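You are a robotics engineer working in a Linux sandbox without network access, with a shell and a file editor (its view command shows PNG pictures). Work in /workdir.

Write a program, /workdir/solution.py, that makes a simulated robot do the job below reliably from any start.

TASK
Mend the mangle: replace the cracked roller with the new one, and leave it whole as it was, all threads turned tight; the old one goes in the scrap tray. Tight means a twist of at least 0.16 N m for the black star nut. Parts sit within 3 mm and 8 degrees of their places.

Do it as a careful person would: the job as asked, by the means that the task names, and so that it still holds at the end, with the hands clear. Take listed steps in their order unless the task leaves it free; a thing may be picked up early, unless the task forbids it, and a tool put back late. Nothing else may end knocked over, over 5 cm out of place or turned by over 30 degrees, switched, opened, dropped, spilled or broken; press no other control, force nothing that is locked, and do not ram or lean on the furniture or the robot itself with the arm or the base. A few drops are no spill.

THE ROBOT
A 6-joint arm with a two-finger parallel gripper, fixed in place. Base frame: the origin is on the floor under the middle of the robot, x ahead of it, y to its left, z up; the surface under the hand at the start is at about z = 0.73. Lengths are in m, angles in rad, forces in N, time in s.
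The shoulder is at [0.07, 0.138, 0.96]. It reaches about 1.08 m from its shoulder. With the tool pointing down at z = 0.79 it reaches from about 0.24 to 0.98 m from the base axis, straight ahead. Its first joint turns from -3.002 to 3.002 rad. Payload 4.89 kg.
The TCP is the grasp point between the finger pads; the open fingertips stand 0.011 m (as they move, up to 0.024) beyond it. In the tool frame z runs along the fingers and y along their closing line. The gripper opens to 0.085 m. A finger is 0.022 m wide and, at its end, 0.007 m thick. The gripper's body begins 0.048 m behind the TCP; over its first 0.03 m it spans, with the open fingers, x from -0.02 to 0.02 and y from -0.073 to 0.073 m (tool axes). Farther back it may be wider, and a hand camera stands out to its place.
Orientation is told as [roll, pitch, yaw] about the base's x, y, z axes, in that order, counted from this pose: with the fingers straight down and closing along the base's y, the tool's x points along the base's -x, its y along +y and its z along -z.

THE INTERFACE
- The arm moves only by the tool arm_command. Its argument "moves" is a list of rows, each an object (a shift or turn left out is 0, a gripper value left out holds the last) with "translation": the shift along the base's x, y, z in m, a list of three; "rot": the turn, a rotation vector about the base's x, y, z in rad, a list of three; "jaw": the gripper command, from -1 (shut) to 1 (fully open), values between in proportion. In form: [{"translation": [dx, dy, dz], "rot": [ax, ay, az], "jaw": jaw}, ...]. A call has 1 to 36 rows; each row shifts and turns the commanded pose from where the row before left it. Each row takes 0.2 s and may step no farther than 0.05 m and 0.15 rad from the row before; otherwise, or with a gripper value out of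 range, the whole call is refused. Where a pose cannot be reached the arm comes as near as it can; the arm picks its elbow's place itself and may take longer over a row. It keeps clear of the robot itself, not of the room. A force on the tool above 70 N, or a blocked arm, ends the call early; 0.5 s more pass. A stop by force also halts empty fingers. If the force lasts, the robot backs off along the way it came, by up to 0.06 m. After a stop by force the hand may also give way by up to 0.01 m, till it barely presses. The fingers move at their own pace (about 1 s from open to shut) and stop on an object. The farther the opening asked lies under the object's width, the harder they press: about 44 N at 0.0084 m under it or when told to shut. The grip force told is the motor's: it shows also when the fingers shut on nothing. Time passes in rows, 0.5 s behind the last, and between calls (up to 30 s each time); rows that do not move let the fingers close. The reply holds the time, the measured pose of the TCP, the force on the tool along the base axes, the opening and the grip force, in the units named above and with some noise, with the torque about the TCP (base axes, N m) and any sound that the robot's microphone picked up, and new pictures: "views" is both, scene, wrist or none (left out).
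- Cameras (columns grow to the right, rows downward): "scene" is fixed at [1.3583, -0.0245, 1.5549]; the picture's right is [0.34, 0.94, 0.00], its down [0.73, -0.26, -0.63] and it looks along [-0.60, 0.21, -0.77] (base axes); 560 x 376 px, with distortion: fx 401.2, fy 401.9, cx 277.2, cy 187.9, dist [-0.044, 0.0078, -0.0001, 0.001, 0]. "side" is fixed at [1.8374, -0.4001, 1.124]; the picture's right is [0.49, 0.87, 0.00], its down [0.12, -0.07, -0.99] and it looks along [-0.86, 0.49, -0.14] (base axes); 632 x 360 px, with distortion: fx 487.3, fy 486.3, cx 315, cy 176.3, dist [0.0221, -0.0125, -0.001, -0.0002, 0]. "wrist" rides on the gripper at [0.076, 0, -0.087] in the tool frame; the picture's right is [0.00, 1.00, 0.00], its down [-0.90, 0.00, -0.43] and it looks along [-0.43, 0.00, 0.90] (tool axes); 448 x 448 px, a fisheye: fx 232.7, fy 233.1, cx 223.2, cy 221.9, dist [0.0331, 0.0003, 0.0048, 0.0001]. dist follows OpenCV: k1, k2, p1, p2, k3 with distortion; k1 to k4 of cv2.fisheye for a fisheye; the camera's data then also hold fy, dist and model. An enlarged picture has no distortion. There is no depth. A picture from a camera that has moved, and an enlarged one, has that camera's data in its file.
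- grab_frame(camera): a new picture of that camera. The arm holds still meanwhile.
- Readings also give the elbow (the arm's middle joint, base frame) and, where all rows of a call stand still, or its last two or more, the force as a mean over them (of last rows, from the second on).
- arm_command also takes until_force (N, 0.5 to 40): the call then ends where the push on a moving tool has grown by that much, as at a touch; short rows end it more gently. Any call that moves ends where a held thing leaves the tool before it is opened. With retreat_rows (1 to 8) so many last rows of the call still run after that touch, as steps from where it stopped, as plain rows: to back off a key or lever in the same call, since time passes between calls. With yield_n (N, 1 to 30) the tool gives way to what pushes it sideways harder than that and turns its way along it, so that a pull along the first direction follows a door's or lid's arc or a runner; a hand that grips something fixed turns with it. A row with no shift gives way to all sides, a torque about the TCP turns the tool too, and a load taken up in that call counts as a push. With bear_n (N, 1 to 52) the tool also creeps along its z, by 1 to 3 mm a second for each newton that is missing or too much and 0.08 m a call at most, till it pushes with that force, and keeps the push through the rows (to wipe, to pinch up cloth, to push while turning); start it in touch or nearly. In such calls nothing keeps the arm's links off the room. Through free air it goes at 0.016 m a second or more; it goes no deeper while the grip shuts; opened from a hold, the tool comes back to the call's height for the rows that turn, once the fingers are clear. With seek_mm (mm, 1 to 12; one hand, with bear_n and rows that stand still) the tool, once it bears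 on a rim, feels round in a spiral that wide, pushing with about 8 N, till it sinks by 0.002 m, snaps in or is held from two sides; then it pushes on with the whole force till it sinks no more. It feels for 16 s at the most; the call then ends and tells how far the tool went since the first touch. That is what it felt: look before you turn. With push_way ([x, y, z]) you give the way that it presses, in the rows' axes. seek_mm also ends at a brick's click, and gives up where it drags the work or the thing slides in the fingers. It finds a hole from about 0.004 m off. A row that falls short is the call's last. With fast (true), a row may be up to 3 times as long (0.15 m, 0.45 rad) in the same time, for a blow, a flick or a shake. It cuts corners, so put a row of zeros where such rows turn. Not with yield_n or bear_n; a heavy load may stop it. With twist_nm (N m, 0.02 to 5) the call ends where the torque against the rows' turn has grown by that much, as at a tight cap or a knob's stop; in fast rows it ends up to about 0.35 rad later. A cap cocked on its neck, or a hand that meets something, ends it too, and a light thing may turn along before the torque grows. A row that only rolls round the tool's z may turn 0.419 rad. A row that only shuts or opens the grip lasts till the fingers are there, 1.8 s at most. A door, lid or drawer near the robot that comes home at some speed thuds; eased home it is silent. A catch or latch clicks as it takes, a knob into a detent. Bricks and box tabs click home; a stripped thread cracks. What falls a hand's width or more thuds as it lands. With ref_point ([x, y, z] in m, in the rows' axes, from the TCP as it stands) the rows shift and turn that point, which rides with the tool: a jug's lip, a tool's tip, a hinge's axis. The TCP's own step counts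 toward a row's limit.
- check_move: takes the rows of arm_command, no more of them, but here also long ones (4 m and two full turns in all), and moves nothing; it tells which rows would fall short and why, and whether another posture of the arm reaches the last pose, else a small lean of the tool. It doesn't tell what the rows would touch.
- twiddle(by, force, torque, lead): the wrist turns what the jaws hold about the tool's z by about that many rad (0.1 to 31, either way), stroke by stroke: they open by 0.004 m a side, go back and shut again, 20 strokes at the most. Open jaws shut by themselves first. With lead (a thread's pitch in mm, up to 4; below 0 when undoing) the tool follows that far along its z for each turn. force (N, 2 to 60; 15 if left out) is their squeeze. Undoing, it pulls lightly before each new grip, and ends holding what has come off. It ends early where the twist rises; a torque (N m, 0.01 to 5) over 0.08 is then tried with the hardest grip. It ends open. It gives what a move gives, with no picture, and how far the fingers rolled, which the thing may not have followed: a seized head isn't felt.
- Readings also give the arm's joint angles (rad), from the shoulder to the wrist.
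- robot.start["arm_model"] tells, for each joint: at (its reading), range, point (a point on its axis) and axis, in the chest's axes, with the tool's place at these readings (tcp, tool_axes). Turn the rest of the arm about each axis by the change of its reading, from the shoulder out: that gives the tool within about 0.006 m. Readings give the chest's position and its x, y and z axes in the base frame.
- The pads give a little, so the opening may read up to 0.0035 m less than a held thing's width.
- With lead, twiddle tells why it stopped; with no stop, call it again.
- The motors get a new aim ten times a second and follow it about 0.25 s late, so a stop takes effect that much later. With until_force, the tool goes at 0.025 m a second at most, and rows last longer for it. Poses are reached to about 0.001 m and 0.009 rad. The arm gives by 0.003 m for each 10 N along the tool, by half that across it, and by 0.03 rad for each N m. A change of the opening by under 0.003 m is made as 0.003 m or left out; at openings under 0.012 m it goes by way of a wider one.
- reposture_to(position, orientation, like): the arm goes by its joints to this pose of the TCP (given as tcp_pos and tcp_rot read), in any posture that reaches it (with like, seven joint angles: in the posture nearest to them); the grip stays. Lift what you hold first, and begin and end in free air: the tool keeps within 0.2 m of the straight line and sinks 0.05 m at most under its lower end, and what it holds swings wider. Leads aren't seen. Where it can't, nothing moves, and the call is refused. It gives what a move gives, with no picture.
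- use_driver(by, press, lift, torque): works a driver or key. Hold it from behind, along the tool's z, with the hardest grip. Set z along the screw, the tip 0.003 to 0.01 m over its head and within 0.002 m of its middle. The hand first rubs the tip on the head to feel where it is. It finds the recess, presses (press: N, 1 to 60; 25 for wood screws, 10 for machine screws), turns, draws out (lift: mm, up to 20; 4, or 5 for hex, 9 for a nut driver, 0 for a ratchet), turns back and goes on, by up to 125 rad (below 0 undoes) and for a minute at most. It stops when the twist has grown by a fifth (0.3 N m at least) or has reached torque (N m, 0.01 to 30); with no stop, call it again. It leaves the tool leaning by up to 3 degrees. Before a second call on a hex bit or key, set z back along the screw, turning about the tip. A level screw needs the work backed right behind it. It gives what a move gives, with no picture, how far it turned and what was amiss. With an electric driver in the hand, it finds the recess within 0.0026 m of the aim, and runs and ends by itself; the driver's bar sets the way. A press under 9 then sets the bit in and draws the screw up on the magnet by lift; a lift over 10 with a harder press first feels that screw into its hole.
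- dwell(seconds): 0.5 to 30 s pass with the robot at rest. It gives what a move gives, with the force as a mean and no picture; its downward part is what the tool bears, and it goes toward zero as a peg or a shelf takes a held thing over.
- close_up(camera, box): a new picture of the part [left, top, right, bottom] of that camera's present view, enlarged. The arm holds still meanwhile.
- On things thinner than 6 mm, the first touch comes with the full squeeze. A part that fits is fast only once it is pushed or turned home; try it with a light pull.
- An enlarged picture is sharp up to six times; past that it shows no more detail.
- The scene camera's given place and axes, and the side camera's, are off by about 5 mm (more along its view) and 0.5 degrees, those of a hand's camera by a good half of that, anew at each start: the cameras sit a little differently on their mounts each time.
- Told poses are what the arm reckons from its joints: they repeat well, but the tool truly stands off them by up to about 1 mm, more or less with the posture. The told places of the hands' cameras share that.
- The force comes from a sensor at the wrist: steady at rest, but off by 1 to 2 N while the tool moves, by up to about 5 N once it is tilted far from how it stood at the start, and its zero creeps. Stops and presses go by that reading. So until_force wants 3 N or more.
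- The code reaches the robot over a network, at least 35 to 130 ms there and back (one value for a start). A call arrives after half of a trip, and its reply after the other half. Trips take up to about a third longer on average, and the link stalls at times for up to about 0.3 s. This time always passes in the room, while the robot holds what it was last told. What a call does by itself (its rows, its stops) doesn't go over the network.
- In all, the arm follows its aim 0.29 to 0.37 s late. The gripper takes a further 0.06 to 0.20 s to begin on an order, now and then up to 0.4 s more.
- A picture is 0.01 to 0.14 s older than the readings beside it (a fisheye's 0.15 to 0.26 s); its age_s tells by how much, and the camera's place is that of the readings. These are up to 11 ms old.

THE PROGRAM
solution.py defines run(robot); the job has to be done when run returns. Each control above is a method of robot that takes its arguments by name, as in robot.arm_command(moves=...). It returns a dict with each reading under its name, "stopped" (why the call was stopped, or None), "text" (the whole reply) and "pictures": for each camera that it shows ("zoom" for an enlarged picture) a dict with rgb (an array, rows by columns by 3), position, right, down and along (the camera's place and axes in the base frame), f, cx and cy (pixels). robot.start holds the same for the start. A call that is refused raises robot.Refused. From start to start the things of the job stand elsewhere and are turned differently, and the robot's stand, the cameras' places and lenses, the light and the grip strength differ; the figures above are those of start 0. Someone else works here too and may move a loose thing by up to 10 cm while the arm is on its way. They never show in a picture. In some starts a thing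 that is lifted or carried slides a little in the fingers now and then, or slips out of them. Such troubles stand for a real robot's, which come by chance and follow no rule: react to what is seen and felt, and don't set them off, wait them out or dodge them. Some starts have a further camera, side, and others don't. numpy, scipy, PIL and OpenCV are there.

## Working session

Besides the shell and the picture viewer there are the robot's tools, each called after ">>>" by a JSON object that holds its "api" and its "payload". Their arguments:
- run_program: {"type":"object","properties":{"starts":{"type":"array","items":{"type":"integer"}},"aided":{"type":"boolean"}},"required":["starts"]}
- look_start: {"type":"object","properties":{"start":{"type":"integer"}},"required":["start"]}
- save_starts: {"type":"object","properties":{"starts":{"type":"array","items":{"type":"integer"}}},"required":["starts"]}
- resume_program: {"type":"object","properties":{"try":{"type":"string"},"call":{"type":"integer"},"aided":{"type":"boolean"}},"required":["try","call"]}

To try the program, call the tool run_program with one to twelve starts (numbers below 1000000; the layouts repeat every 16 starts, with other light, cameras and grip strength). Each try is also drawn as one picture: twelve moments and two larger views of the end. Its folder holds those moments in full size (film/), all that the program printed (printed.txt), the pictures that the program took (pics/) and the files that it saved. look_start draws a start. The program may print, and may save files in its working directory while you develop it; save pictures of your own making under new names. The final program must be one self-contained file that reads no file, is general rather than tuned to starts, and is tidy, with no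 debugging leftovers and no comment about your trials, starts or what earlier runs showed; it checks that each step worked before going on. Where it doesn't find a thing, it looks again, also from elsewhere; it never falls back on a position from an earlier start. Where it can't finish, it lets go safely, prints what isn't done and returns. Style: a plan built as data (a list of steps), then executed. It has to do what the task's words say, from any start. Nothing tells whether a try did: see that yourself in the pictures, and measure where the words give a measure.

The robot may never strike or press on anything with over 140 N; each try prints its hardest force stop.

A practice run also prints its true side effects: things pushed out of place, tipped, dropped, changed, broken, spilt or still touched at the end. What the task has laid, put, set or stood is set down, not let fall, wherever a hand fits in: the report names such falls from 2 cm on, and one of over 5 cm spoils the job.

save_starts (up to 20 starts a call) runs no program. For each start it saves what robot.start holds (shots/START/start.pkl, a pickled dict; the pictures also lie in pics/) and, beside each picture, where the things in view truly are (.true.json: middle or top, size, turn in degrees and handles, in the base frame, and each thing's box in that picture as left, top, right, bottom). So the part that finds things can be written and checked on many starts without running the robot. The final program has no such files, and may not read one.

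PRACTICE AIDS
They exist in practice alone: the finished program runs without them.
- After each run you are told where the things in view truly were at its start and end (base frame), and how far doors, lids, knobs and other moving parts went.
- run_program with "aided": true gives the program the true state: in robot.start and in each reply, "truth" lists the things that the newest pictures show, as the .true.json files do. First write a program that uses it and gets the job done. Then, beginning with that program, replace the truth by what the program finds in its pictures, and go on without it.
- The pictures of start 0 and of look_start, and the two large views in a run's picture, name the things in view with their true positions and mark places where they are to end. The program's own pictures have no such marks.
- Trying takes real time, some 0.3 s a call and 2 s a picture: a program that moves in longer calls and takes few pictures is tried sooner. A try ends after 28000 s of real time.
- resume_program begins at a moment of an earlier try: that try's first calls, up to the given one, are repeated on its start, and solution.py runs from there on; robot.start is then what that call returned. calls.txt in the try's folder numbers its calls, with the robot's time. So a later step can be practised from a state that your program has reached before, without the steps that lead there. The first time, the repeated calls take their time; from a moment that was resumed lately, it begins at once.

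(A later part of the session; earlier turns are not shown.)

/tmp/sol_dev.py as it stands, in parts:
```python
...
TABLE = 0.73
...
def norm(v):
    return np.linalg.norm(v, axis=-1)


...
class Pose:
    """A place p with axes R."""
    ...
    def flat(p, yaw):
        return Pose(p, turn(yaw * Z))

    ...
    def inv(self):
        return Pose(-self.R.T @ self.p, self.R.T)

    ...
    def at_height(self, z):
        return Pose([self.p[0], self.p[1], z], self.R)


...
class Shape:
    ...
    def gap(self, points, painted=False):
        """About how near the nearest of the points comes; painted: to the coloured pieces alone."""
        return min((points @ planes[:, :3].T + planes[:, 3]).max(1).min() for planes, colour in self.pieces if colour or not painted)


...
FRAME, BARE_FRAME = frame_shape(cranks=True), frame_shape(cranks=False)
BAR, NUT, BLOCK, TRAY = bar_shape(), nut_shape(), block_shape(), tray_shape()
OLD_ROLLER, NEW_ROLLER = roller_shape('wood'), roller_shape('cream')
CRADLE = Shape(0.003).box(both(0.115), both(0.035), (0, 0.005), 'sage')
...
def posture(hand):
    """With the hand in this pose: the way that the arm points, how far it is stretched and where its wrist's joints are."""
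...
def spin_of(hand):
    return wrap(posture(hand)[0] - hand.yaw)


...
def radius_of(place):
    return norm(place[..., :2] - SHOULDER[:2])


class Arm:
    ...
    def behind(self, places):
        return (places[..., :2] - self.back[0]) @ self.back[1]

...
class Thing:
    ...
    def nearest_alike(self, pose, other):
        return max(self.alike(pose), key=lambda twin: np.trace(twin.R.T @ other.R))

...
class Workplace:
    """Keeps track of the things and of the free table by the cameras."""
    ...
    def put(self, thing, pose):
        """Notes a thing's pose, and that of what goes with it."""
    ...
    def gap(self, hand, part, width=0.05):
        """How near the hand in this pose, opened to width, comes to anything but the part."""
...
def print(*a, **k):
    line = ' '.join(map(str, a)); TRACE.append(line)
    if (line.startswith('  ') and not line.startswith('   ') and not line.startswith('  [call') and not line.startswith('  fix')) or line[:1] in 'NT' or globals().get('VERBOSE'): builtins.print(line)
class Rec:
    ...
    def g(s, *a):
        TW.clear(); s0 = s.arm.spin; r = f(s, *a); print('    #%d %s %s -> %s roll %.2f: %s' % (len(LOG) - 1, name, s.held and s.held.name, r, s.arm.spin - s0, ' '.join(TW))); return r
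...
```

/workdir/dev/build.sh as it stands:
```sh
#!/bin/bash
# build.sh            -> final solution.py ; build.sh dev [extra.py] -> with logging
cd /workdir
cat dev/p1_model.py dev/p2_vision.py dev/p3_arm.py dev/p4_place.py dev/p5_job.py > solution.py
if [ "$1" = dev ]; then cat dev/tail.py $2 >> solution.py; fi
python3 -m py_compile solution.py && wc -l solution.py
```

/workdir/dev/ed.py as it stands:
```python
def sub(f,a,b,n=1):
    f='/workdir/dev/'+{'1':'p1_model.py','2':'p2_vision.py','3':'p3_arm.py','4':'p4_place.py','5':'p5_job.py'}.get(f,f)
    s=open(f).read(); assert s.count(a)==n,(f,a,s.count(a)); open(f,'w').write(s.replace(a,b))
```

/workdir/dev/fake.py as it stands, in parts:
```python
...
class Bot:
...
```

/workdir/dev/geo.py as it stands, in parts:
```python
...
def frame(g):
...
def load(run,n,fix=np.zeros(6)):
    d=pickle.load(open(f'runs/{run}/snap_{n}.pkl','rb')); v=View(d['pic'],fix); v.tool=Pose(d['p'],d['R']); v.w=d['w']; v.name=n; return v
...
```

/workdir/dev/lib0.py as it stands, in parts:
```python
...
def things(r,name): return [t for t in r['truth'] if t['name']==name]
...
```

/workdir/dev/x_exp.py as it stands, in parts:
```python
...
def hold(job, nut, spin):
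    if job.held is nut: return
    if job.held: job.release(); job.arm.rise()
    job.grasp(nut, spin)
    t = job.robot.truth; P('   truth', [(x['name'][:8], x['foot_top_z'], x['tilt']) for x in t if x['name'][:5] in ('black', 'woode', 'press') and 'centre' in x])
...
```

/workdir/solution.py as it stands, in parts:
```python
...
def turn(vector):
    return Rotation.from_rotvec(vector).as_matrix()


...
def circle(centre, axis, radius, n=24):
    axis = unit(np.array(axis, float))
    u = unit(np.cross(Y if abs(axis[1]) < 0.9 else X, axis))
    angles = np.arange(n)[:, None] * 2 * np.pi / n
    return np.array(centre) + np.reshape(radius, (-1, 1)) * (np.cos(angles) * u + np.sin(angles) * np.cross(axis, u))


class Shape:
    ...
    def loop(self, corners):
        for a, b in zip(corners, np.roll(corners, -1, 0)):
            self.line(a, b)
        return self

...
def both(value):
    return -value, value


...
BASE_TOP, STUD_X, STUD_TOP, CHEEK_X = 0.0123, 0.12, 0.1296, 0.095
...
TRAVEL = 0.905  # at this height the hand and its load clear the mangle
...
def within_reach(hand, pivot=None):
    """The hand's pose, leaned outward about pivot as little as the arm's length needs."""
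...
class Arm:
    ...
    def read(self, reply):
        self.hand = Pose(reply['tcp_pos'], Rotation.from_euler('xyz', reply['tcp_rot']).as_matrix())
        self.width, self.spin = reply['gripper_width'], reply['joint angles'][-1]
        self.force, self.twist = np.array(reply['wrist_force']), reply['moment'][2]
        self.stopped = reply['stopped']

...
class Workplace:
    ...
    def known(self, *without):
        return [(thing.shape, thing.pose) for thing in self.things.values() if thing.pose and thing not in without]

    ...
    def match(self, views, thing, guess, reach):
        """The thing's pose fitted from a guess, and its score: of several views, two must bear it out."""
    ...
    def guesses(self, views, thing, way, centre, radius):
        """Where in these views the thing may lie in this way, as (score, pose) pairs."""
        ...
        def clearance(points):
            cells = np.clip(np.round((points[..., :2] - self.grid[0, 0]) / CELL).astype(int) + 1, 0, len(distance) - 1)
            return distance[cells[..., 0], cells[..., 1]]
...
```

```bash
cd /workdir/dev && cat > t22.py <<'EOF'
"""planning on perturbed layouts (kinematic stand-in)"""
from fake import *
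import builtins as B_, io, contextlib
def trial(n,seed):
    S=pickle.load(open(f'states/{n}.pkl','rb')); r=np.random.default_rng(seed)
    while True:
        d=np.r_[r.uniform(-.07,.07,2),0]; F,N,T=(Pose(*S[k])+d for k in('frame','new','tray'))
        F=F*Pose.flat([*r.uniform(-.02,.02,2),0],r.uniform(-.5,.5)); N=N*Pose.flat(0*Z,r.uniform(-.4,.4)); T=T*Pose.flat(0*Z,r.uniform(-.4,.4))
        if radius_of(F.p)<.93 and min(FRAME.gap(F.inv()(N.at_height(TABLE)(CRADLE.skeleton))),FRAME.gap(F.inv()(T(TRAY.skeleton))))>.025: break
    b=Bot(F); b.start=pickle.load(open(f'/workdir/shots/{n}/start.pkl','rb')); b.H=Pose(b.start['tcp_pos']); M=dict(stretch=0,gap=1,behind=-1,lean=0,inner=1)
    def survey(j):
        j.put(j.frame,F); j.put(j.new,N); j.tray.pose=T; j.grid=S['grid']+d[:2]; j.table=S['table']; j.arm.back=(S['back'][0]+d[:2],S['back'][1]); b.T={n:t.pose for n,t in j.things.items()}
        b.H=j.arm.aim=j.arm.hand; j.arm.spin=spin_of(b.H)
    def spot(j,v,t,r=0,l=0):
        if t.seated: j.put(j.frame,b.T['mangle'])
        j.put(t,t.nearest_alike(b.T[t.name],t.pose)); return True
    cmd=b.arm_command
    def ac(moves,**k):
        rr=cmd(moves,**k); j=g['JOB']; M['stretch']=max(M['stretch'],posture(b.H)[1]); M['behind']=max(M['behind'],j.arm.behind(b.H.p)); M['lean']=max(M['lean'],norm(b.H.lean)); M['inner']=min(M['inner'],radius_of(b.H.p)); return rr
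    b.arm_command=ac
    Workplace.spot=spot; Workplace.see_held=lambda j,v,l:None; Workplace.balance=lambda j,v:None
    P=g['PLAN']; P[0]=P[1]=('x',lambda j:None); P[2]=('s',survey); o=io.StringIO()
    with contextlib.redirect_stdout(o): g['run'](b)
    L=o.getvalue().split('\n'); msgs=[l.strip()[:70] for l in L if (l.startswith('  ') and l[2] not in ' [' ) or l[:3] in('Not','Tra')]
    I=b.T['mangle'].inv(); flips=[p.name for p in g['JOB'].parts if p.shape not in(NUT,OLD_ROLLER) and abs((I*b.T[p.name]).yaw)>1]
    B_.print(n,seed,'r %.2f %.2f %.2f'%tuple(radius_of(p.p) for p in(F,N,T)),{k:round(float(v),3) for k,v in M.items() if k!='gap'},'home %.0f'%(1000*norm(b.T['mangle'].p-F.p)),flips,sorted(set(msgs)),flush=True)
for seed in map(int,sys.argv[1:]):
    for n in range(16): trial(n,seed*100+n)
EOF
(timeout 560 python3 t22.py 1 2 3 > /tmp/a.txt 2>&1 & timeout 560 python3 t22.py 4 5 6 > /tmp/b.txt 2>&1; wait); cat /tmp/a.txt /tmp/b.txt | sed "s/'//g" | cut -c1-230 > /tmp/c.txt; wc -l /tmp/c.txt; grep -v "home 0 \[\] \[\]" /tmp/c.txt; sort -k8,8 -r /tmp/c.txt | head -8; sort -k10,10 -r /tmp/c.txt | head -5
```

```text
96 /tmp/c.txt
0 100 r 0.93 0.94 0.57 {stretch: 0.826, behind: 0.001, lean: 0.2, inner: 0.479} home 2 [] []
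3 103 r 0.91 0.92 0.54 {stretch: 0.809, behind: 0.204, lean: 0.09, inner: 0.44} home 2 [] []
8 108 r 0.80 0.81 0.49 {stretch: 0.775, behind: 0.379, lean: 0.009, inner: 0.447} home 2 [] []
9 109 r 0.87 0.92 0.54 {stretch: 0.807, behind: 0.355, lean: 0.12, inner: 0.439} home 2 [] []
11 111 r 0.77 0.79 0.43 {stretch: 0.772, behind: 0.204, lean: 0.011, inner: 0.43} home 2 [] []
14 114 r 0.80 0.88 0.59 {stretch: 0.79, behind: 0.0, lean: 0.01, inner: 0.412} home 2 [] []
0 200 r 0.89 0.92 0.55 {stretch: 0.807, behind: 0.0, lean: 0.12, inner: 0.502} home 2 [] []
3 203 r 0.91 0.92 0.55 {stretch: 0.81, behind: 0.257, lean: 0.1, inner: 0.422} home 2 [] []
5 205 r 0.78 0.95 0.69 {stretch: 0.807, behind: 0.0, lean: 0.21, inner: 0.404} home 2 [] []
6 206 r 0.81 0.97 0.74 {stretch: 0.805, behind: 0.0, lean: 0.28, inner: 0.54} home 2 [] []
8 208 r 0.84 0.85 0.52 {stretch: 0.779, behind: 0.361, lean: 0.009, inner: 0.445} home 2 [] []
9 209 r 0.83 0.88 0.50 {stretch: 0.791, behind: 0.371, lean: 0.006, inner: 0.436} home 2 [] []
11 211 r 0.83 0.84 0.49 {stretch: 0.777, behind: 0.236, lean: 0.012, inner: 0.427} home 2 [] []
12 212 r 0.83 0.88 0.49 {stretch: 0.787, behind: -0.0, lean: 0.001, inner: 0.378} home 2 [] []
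0 300 r 0.90 0.92 0.55 {stretch: 0.808, behind: 0.0, lean: 0.11, inner: 0.455} home 2 [] []
3 303 r 0.92 0.92 0.56 {stretch: 0.826, behind: 0.278, lean: 0.15, inner: 0.417} home 2 [] []
8 308 r 0.81 0.84 0.51 {stretch: 0.778, behind: 0.357, lean: 0.009, inner: 0.476} home 2 [] []
9 309 r 0.83 0.86 0.50 {stretch: 0.774, behind: 0.434, lean: 0.006, inner: 0.459} home 2 [] []
11 311 r 0.78 0.78 0.42 {stretch: 0.781, behind: 0.198, lean: 0.012, inner: 0.42} home 2 [] []
12 312 r 0.83 0.87 0.49 {stretch: 0.786, behind: -0.0, lean: 0.001, inner: 0.378} home 2 [] []
13 313 r 0.78 0.93 0.58 {stretch: 0.807, behind: 0.0, lean: 0.13, inner: 0.517} home 2 [] []
0 400 r 0.86 0.86 0.49 {stretch: 0.782, behind: -0.0, lean: 0.012, inner: 0.411} home 2 [] []
3 403 r 0.93 0.92 0.56 {stretch: 0.827, behind: 0.305, lean: 0.16, inner: 0.415} home 2 [] []
5 405 r 0.78 0.94 0.69 {stretch: 0.805, behind: 0.0, lean: 0.2, inner: 0.404} home 2 [] []
6 406 r 0.80 0.97 0.74 {stretch: 0.806, behind: 0.0, lean: 0.31, inner: 0.54} home 2 [] []
9 409 r 0.84 0.90 0.52 {stretch: 0.804, behind: 0.396, lean: 0.03, inner: 0.47} home 2 [] []
11 411 r 0.90 0.92 0.56 {stretch: 0.807, behind: 0.182, lean: 0.12, inner: 0.426} home 2 [] []
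12 412 r 0.86 0.90 0.51 {stretch: 0.805, behind: -0.0, lean: 0.02, inner: 0.378} home 2 [] []
0 500 r 0.91 0.92 0.55 {stretch: 0.808, behind: 0.0, lean: 0.12, inner: 0.436} home 2 [] []
3 503 r 0.88 0.89 0.51 {stretch: 0.801, behind: 0.151, lean: 0.012, inner: 0.416} home 2 [] []
8 508 r 0.85 0.84 0.52 {stretch: 0.773, behind: 0.355, lean: 0.009, inner: 0.429} home 2 [] []
9 509 r 0.84 0.90 0.52 {stretch: 0.803, behind: 0.331, lean: 0.05, inner: 0.474} home 2 [] []
11 511 r 0.89 0.90 0.55 {stretch: 0.804, behind: 0.213, lean: 0.05, inner: 0.435} home 2 [] []
12 512 r 0.79 0.84 0.45 {stretch: 0.772, behind: -0.0, lean: 0.001, inner: 0.378} home 2 [] []
0 600 r 0.84 0.83 0.47 {stretch: 0.781, behind: -0.0, lean: 0.012, inner: 0.468} home 2 [] []
3 603 r 0.83 0.84 0.47 {stretch: 0.776, behind: 0.221, lean: 0.012, inner: 0.44} home 2 [] []
8 608 r 0.83 0.87 0.54 {stretch: 0.781, behind: 0.309, lean: 0.009, inner: 0.476} home 2 [] []
9 609 r 0.89 0.93 0.56 {stretch: 0.806, behind: 0.452, lean: 0.13, inner: 0.516} home 2 [] []
11 611 r 0.87 0.89 0.52 {stretch: 0.801, behind: 0.155, lean: 0.012, inner: 0.417} home 2 [] []
12 612 r 0.77 0.82 0.43 {stretch: 0.773, behind: -0.0, lean: 0.001, inner: 0.378} home 2 [] []
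13 613 r 0.83 0.98 0.64 {stretch: 0.804, behind: 0.0, lean: 0.34, inner: 0.522} home 2 [] []
3 403 r 0.93 0.92 0.56 {stretch: 0.827, behind: 0.305, lean: 0.16, inner: 0.415} home 2 [] []
3 303 r 0.92 0.92 0.56 {stretch: 0.826, behind: 0.278, lean: 0.15, inner: 0.417} home 2 [] []
0 100 r 0.93 0.94 0.57 {stretch: 0.826, behind: 0.001, lean: 0.2, inner: 0.479} home 2 [] []
3 203 r 0.91 0.92 0.55 {stretch: 0.81, behind: 0.257, lean: 0.1, inner: 0.422} home 2 [] []
3 103 r 0.91 0.92 0.54 {stretch: 0.809, behind: 0.204, lean: 0.09, inner: 0.44} home 2 [] []
0 500 r 0.91 0.92 0.55 {stretch: 0.808, behind: 0.0, lean: 0.12, inner: 0.436} home 2 [] []
0 300 r 0.90 0.92 0.55 {stretch: 0.808, behind: 0.0, lean: 0.11, inner: 0.455} home 2 [] []
9 109 r 0.87 0.92 0.54 {stretch: 0.807, behind: 0.355, lean: 0.12, inner: 0.439} home 2 [] []
9 609 r 0.89 0.93 0.56 {stretch: 0.806, behind: 0.452, lean: 0.13, inner: 0.516} home 2 [] []
9 309 r 0.83 0.86 0.50 {stretch: 0.774, behind: 0.434, lean: 0.006, inner: 0.459} home 2 [] []
9 409 r 0.84 0.90 0.52 {stretch: 0.804, behind: 0.396, lean: 0.03, inner: 0.47} home 2 [] []
8 108 r 0.80 0.81 0.49 {stretch: 0.775, behind: 0.379, lean: 0.009, inner: 0.447} home 2 [] []
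9 209 r 0.83 0.88 0.50 {stretch: 0.791, behind: 0.371, lean: 0.006, inner: 0.436} home 2 [] []
```

```bash
cd /workdir && awk '{ if (length($0)>135) print FILENAME":"FNR": "$0 }' dev/p[1-5]_*.py; python3 - <<'EOF'
import ast,re
src=open('/workdir/solution.py').read(); t=ast.parse(src)
names=[n.name for n in ast.walk(t) if isinstance(n,(ast.FunctionDef,ast.ClassDef))]+[x.id for n in t.body if isinstance(n,ast.Assign) for x in ast.walk(n.targets[0]) if isinstance(x,ast.Name)]
print('unused:',[n for n in set(names) if not n.startswith('__') and len(re.findall(r'\b'+n+r'\b',src))<2])
EOF
```

```text
dev/p1_model.py:263:     return shape.loop(star).loop(star + 0.011 * Z).loop(circle(0.008 * Z, Z, radii[::2] * 0.328)).loop(circle(-0.008 * Z, Z, 0.0042, 16))
dev/p3_arm.py:100:         poses = [pose.at_height(min(pose.p[2], np.interp(self.behind(pose.p), (0.04, 0.07, 0.14), (1.3, TRAVEL, 0.83)))) for pose in poses]
dev/p4_place.py:58:         return sum(norm(place - self.pose.p) < 0.008 and (hand is None or norm(rotvec(hand.R @ other.R.T)) < 0.2) for place, other in self.failures)
dev/p4_place.py:129:         """Notes how the held part lies in the fingers. Once it is lifted, a slide counts only if it explains the picture clearly better."""
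dev/p4_place.py:154:         if any(other is not thing and other.shape is thing.shape and other.pose and norm(other.pose.p - pose.p) < 0.02 for other in self.parts):
dev/p4_place.py:162:         """How far a part in this pose keeps from sinking into the table or into another thing; small loose ones give way to a long one."""
dev/p4_place.py:168:         """How far a part may be believed in a new pose. A small stray one must also show its colour, and should lie on the plain table."""
dev/p4_place.py:203:                 guesses += [guess for way in ways for _, guess in self.guesses(views, thing, way + BASE_TOP * Z, self.frame.pose.p, 0.14)[:2]]
dev/p4_place.py:206:                 found += [self.match(views, thing, pose + shift, 0.008) for _, pose in ranked(found, 2) for shift in circle(0 * Z, Z, 0.012, 6)]
dev/p5_job.py:105:             ways += [(8 + 4 * abs(pitch), Pose(R=turn(pitch * Y)) * Pose(grip + 0.004 * abs(pitch) * Z)) for pitch in (-0.25, 0.25, -0.5, 0.5)]
dev/p5_job.py:124:             for stand in (lambda: within_reach(hand().at_height(TRAVEL)), lambda: hand() * Pose(0.032 * Z))[:1 + int(part.pose.p[2] < 0.825)]:
dev/p5_job.py:205:         costs = [self.awkward(hand, part) + 8 * (k > 0 and part.shape is not NUT) + 1000 * (hand.R[2, 2] < 0.7) for k, hand in enumerate(hands)]
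dev/p5_job.py:420:         """The wrist's roll near spin at which the fingers meet the nut's rim as they left it, so that they don't turn it as they shut."""
dev/p5_job.py:522:         """Tightening one nut can ease the other: goes from one to the other till both hold. Failing that, begins anew with the weaker."""
dev/p5_job.py:541:         outline = np.array([(x, y, 0) for x in np.linspace(-0.134, 0.134, 10) for y in both(0.054)] + [(x, 0, 0) for x in (-0.19, -0.14, 0.14, 0.19)])
dev/p5_job.py:546:             rooms = [clearance(now.p[:2] + share * (places - now.p[:2]) + (outline @ turn((now.yaw + share * change) * Z).T)[:, :2]).min(1)
dev/p5_job.py:567:             self.put(frame, Pose.flat((arm.hand * start.inv() * frame.pose).at_height(TABLE).p, arm.hand.yaw - start.yaw + frame.pose.yaw))
unused: []
```

```bash
cd /workdir && mkdir -p dev/v25 && cp dev/p[1-5]_*.py dev/v25/ && cd dev && python3 - <<'EOF'
from ed import sub
sub('1', """    return shape.loop(star).loop(star + 0.011 * Z).loop(circle(0.008 * Z, Z, radii[::2] * 0.328)).loop(circle(-0.008 * Z, Z, 0.0042, 16))
""", """    for outline in (star, star + 0.011 * Z, circle(0.008 * Z, Z, radii[::2] * 0.328), circle(-0.008 * Z, Z, 0.0042, 16)):
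        shape.loop(outline)
    return shape
""")
sub('3', """        poses = [pose.at_height(min(pose.p[2], np.interp(self.behind(pose.p), (0.04, 0.07, 0.14), (1.3, TRAVEL, 0.83)))) for pose in poses]
""", """        ceilings = [np.interp(self.behind(pose.p), (0.04, 0.07, 0.14), (1.3, TRAVEL, 0.83)) for pose in poses]
        poses = [pose.at_height(min(pose.p[2], ceiling)) for pose, ceiling in zip(poses, ceilings)]
""")
sub('4', """ < 0.2) for place, other in self.failures)""", """ < 0.2)
                   for place, other in self.failures)""")
sub('4', "Once it is lifted, a slide counts only if it explains the picture clearly better.", "Once it is lifted, a slide counts only if it suits the picture clearly better.")
sub('4', """        if any(other is not thing and other.shape is thing.shape and other.pose and norm(other.pose.p - pose.p) < 0.02 for other in self.parts):
""", """        if any(shape is thing.shape and norm(place.p - pose.p) < 0.02 for shape, place in self.known(thing)):
""")
sub('4', "How far a part in this pose keeps from sinking into the table or into another thing; small loose ones give way to a long one.", "How far a part in this pose keeps from sinking into the table or another thing; small loose ones yield to a long one.")
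sub('4', "How far a part may be believed in a new pose. A small stray one must also show its colour, and should lie on the plain table.", "How far a part may be believed in a new pose. A small stray one must show its colour and should lie on the plain table.")
sub('4', """                guesses += [guess for way in ways for _, guess in self.guesses(views, thing, way + BASE_TOP * Z, self.frame.pose.p, 0.14)[:2]]
""", """                guesses += [guess for way in ways
                            for _, guess in self.guesses(views, thing, way + BASE_TOP * Z, self.frame.pose.p, 0.14)[:2]]
""")
sub('4', """                found += [self.match(views, thing, pose + shift, 0.008) for _, pose in ranked(found, 2) for shift in circle(0 * Z, Z, 0.012, 6)]
""", """                found += [self.match(views, thing, pose + shift, 0.008)
                          for _, pose in ranked(found, 2) for shift in circle(0 * Z, Z, 0.012, 6)]
""")
sub('5', """Pose(grip + 0.004 * abs(pitch) * Z)) for pitch in (-0.25, 0.25, -0.5, 0.5)]""", """Pose(grip + 0.004 * abs(pitch) * Z))
                     for pitch in (-0.25, 0.25, -0.5, 0.5)]""")
sub('5', """        try:
            for stand in (lambda: within_reach(hand().at_height(TRAVEL)), lambda: hand() * Pose(0.032 * Z))[:1 + int(part.pose.p[2] < 0.825)]:
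""", """        stands = [lambda: within_reach(hand().at_height(TRAVEL))]
        if part.pose.p[2] < 0.825:
            stands.append(lambda: hand() * Pose(0.032 * Z))
        try:
            for stand in stands:
""")
sub('5', """ + 1000 * (hand.R[2, 2] < 0.7) for k, hand in enumerate(hands)]""", """ + 1000 * (hand.R[2, 2] < 0.7)
                 for k, hand in enumerate(hands)]""")
sub('5', "The wrist's roll near spin at which the fingers meet the nut's rim as they left it, so that they don't turn it as they shut.", "The wrist's roll near spin at which the fingers meet the nut's rim as they left it, and so don't turn it as they shut.")
sub('5', '''"""Tightening one nut can ease the other: goes from one to the other till both hold. Failing that, begins anew with the weaker."""''', '''"""Tightening one nut can ease the other: takes them in turn till both hold. Failing that, begins anew with the weaker."""''')
sub('5', """for y in both(0.054)] + [(x, 0, 0) for x in (-0.19, -0.14, 0.14, 0.19)])""", """for y in both(0.054)]
                           + [(x, 0, 0) for x in (-0.19, -0.14, 0.14, 0.19)])""")
sub('5', """            rooms = [clearance(now.p[:2] + share * (places - now.p[:2]) + (outline @ turn((now.yaw + share * change) * Z).T)[:, :2]).min(1)
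                     for share""", """            rooms = [clearance(share * (places - now.p[:2]) + Pose.flat(now.p, now.yaw + share * change)(outline)[:, :2]).min(1)
                     for share""")
sub('5', """            self.put(frame, Pose.flat((arm.hand * start.inv() * frame.pose).at_height(TABLE).p, arm.hand.yaw - start.yaw + frame.pose.yaw))
""", """            reached = (arm.hand * start.inv() * frame.pose).at_height(TABLE)
            self.put(frame, Pose.flat(reached.p, arm.hand.yaw - start.yaw + frame.pose.yaw))
""")
EOF
cd .. && (python3 dev/fake.py 2>&1 | tail -10) & (cd /workdir && timeout 500 python3 dev/replay.py 025_start121 > /tmp/r.txt; tail -4 /tmp/r.txt | cut -c1-150); wait; cd /workdir; dev/build.sh; tail -32 solution.py
```

```text
The mangle is mended.
  [end call 803, t 803, real 18]
lowest hand point 0.7251581146341498
spring bar [  0.   0. 102.] y0.0 l[-0.  0.]
cracked roller [-364.9  343.2   20.8] y0.0 l[-0.  0.]
new roller [ 0.  0. 60.] y0.0 l[-0.  0.]
first block [-95.    0.   82.6] y0.0 l[-0. -0.]
second block [95.   0.  82.6] y-180.0 l[-0.  0.]
first nut [-120.     0.   116.5] y57.0 l[-0. -0.]
second nut [120.    0.  116.5] y-57.2 l[ 0. -0.]
  settle #311 moved [ -0.7  -0.3 -13.4] F [0.7 0.2 2.3]
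  'text'
DIVERGED at 312 arm_command ['moves'] arm_command ['moves', 'views']
  [end call 311, t 596, real 64]
1720 solution.py
    ('screw the {} down', Job.screw_down, 'first nut'),
    ('set the {} on its stud', Job.install, 'second nut'),
    ('screw the {} down', Job.screw_down, 'second nut'),
    ('make sure that both nuts are tight', Job.even_up),
    ('look the mangle over', Job.inspect),
    ('put the mangle back', Job.put_back),
    ('withdraw the hand', Job.withdraw),
]


def attempt(job, step, names, tries=8):
    for number in range(tries):
        try:
            if number:
                job.recover(afresh=number % 2 == 0)
            step(job, *(job.things[name] for name in names))
            return True
        except Exception as trouble:
            print(f'  {trouble}')
    return False


def run(robot):
    job = Job(robot)
    for number, (words, step, *names) in enumerate(PLAN):
        print(words.format(*names))
        if not attempt(job, step, names):
            attempt(job, lambda job: job.recover(afresh=True), (), 1)
            attempt(job, Job.withdraw, (), 2)
            print('Not done: ' + '; '.join(words.format(*names) for words, _, *names in PLAN[number:]))
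            return
    print('The mangle is mended.')
```

```bash
cd /workdir && wc -l solution.py && python -c "import ast;ast.parse(open('solution.py').read());print('ok')" && grep -n "open(\|pickle\|trace" solution.py | head
```

```text
1720 solution.py
ok
411:    def trace(self, shape, pose, reach, others=()):
440:        edges = self.trace(shape, pose, 0.001, others)
473:            edges = view.trace(shape, now, span, [(other, now * place) for other, place in others])
752:        return max(self.alike(pose), key=lambda twin: np.trace(twin.R.T @ other.R))
```

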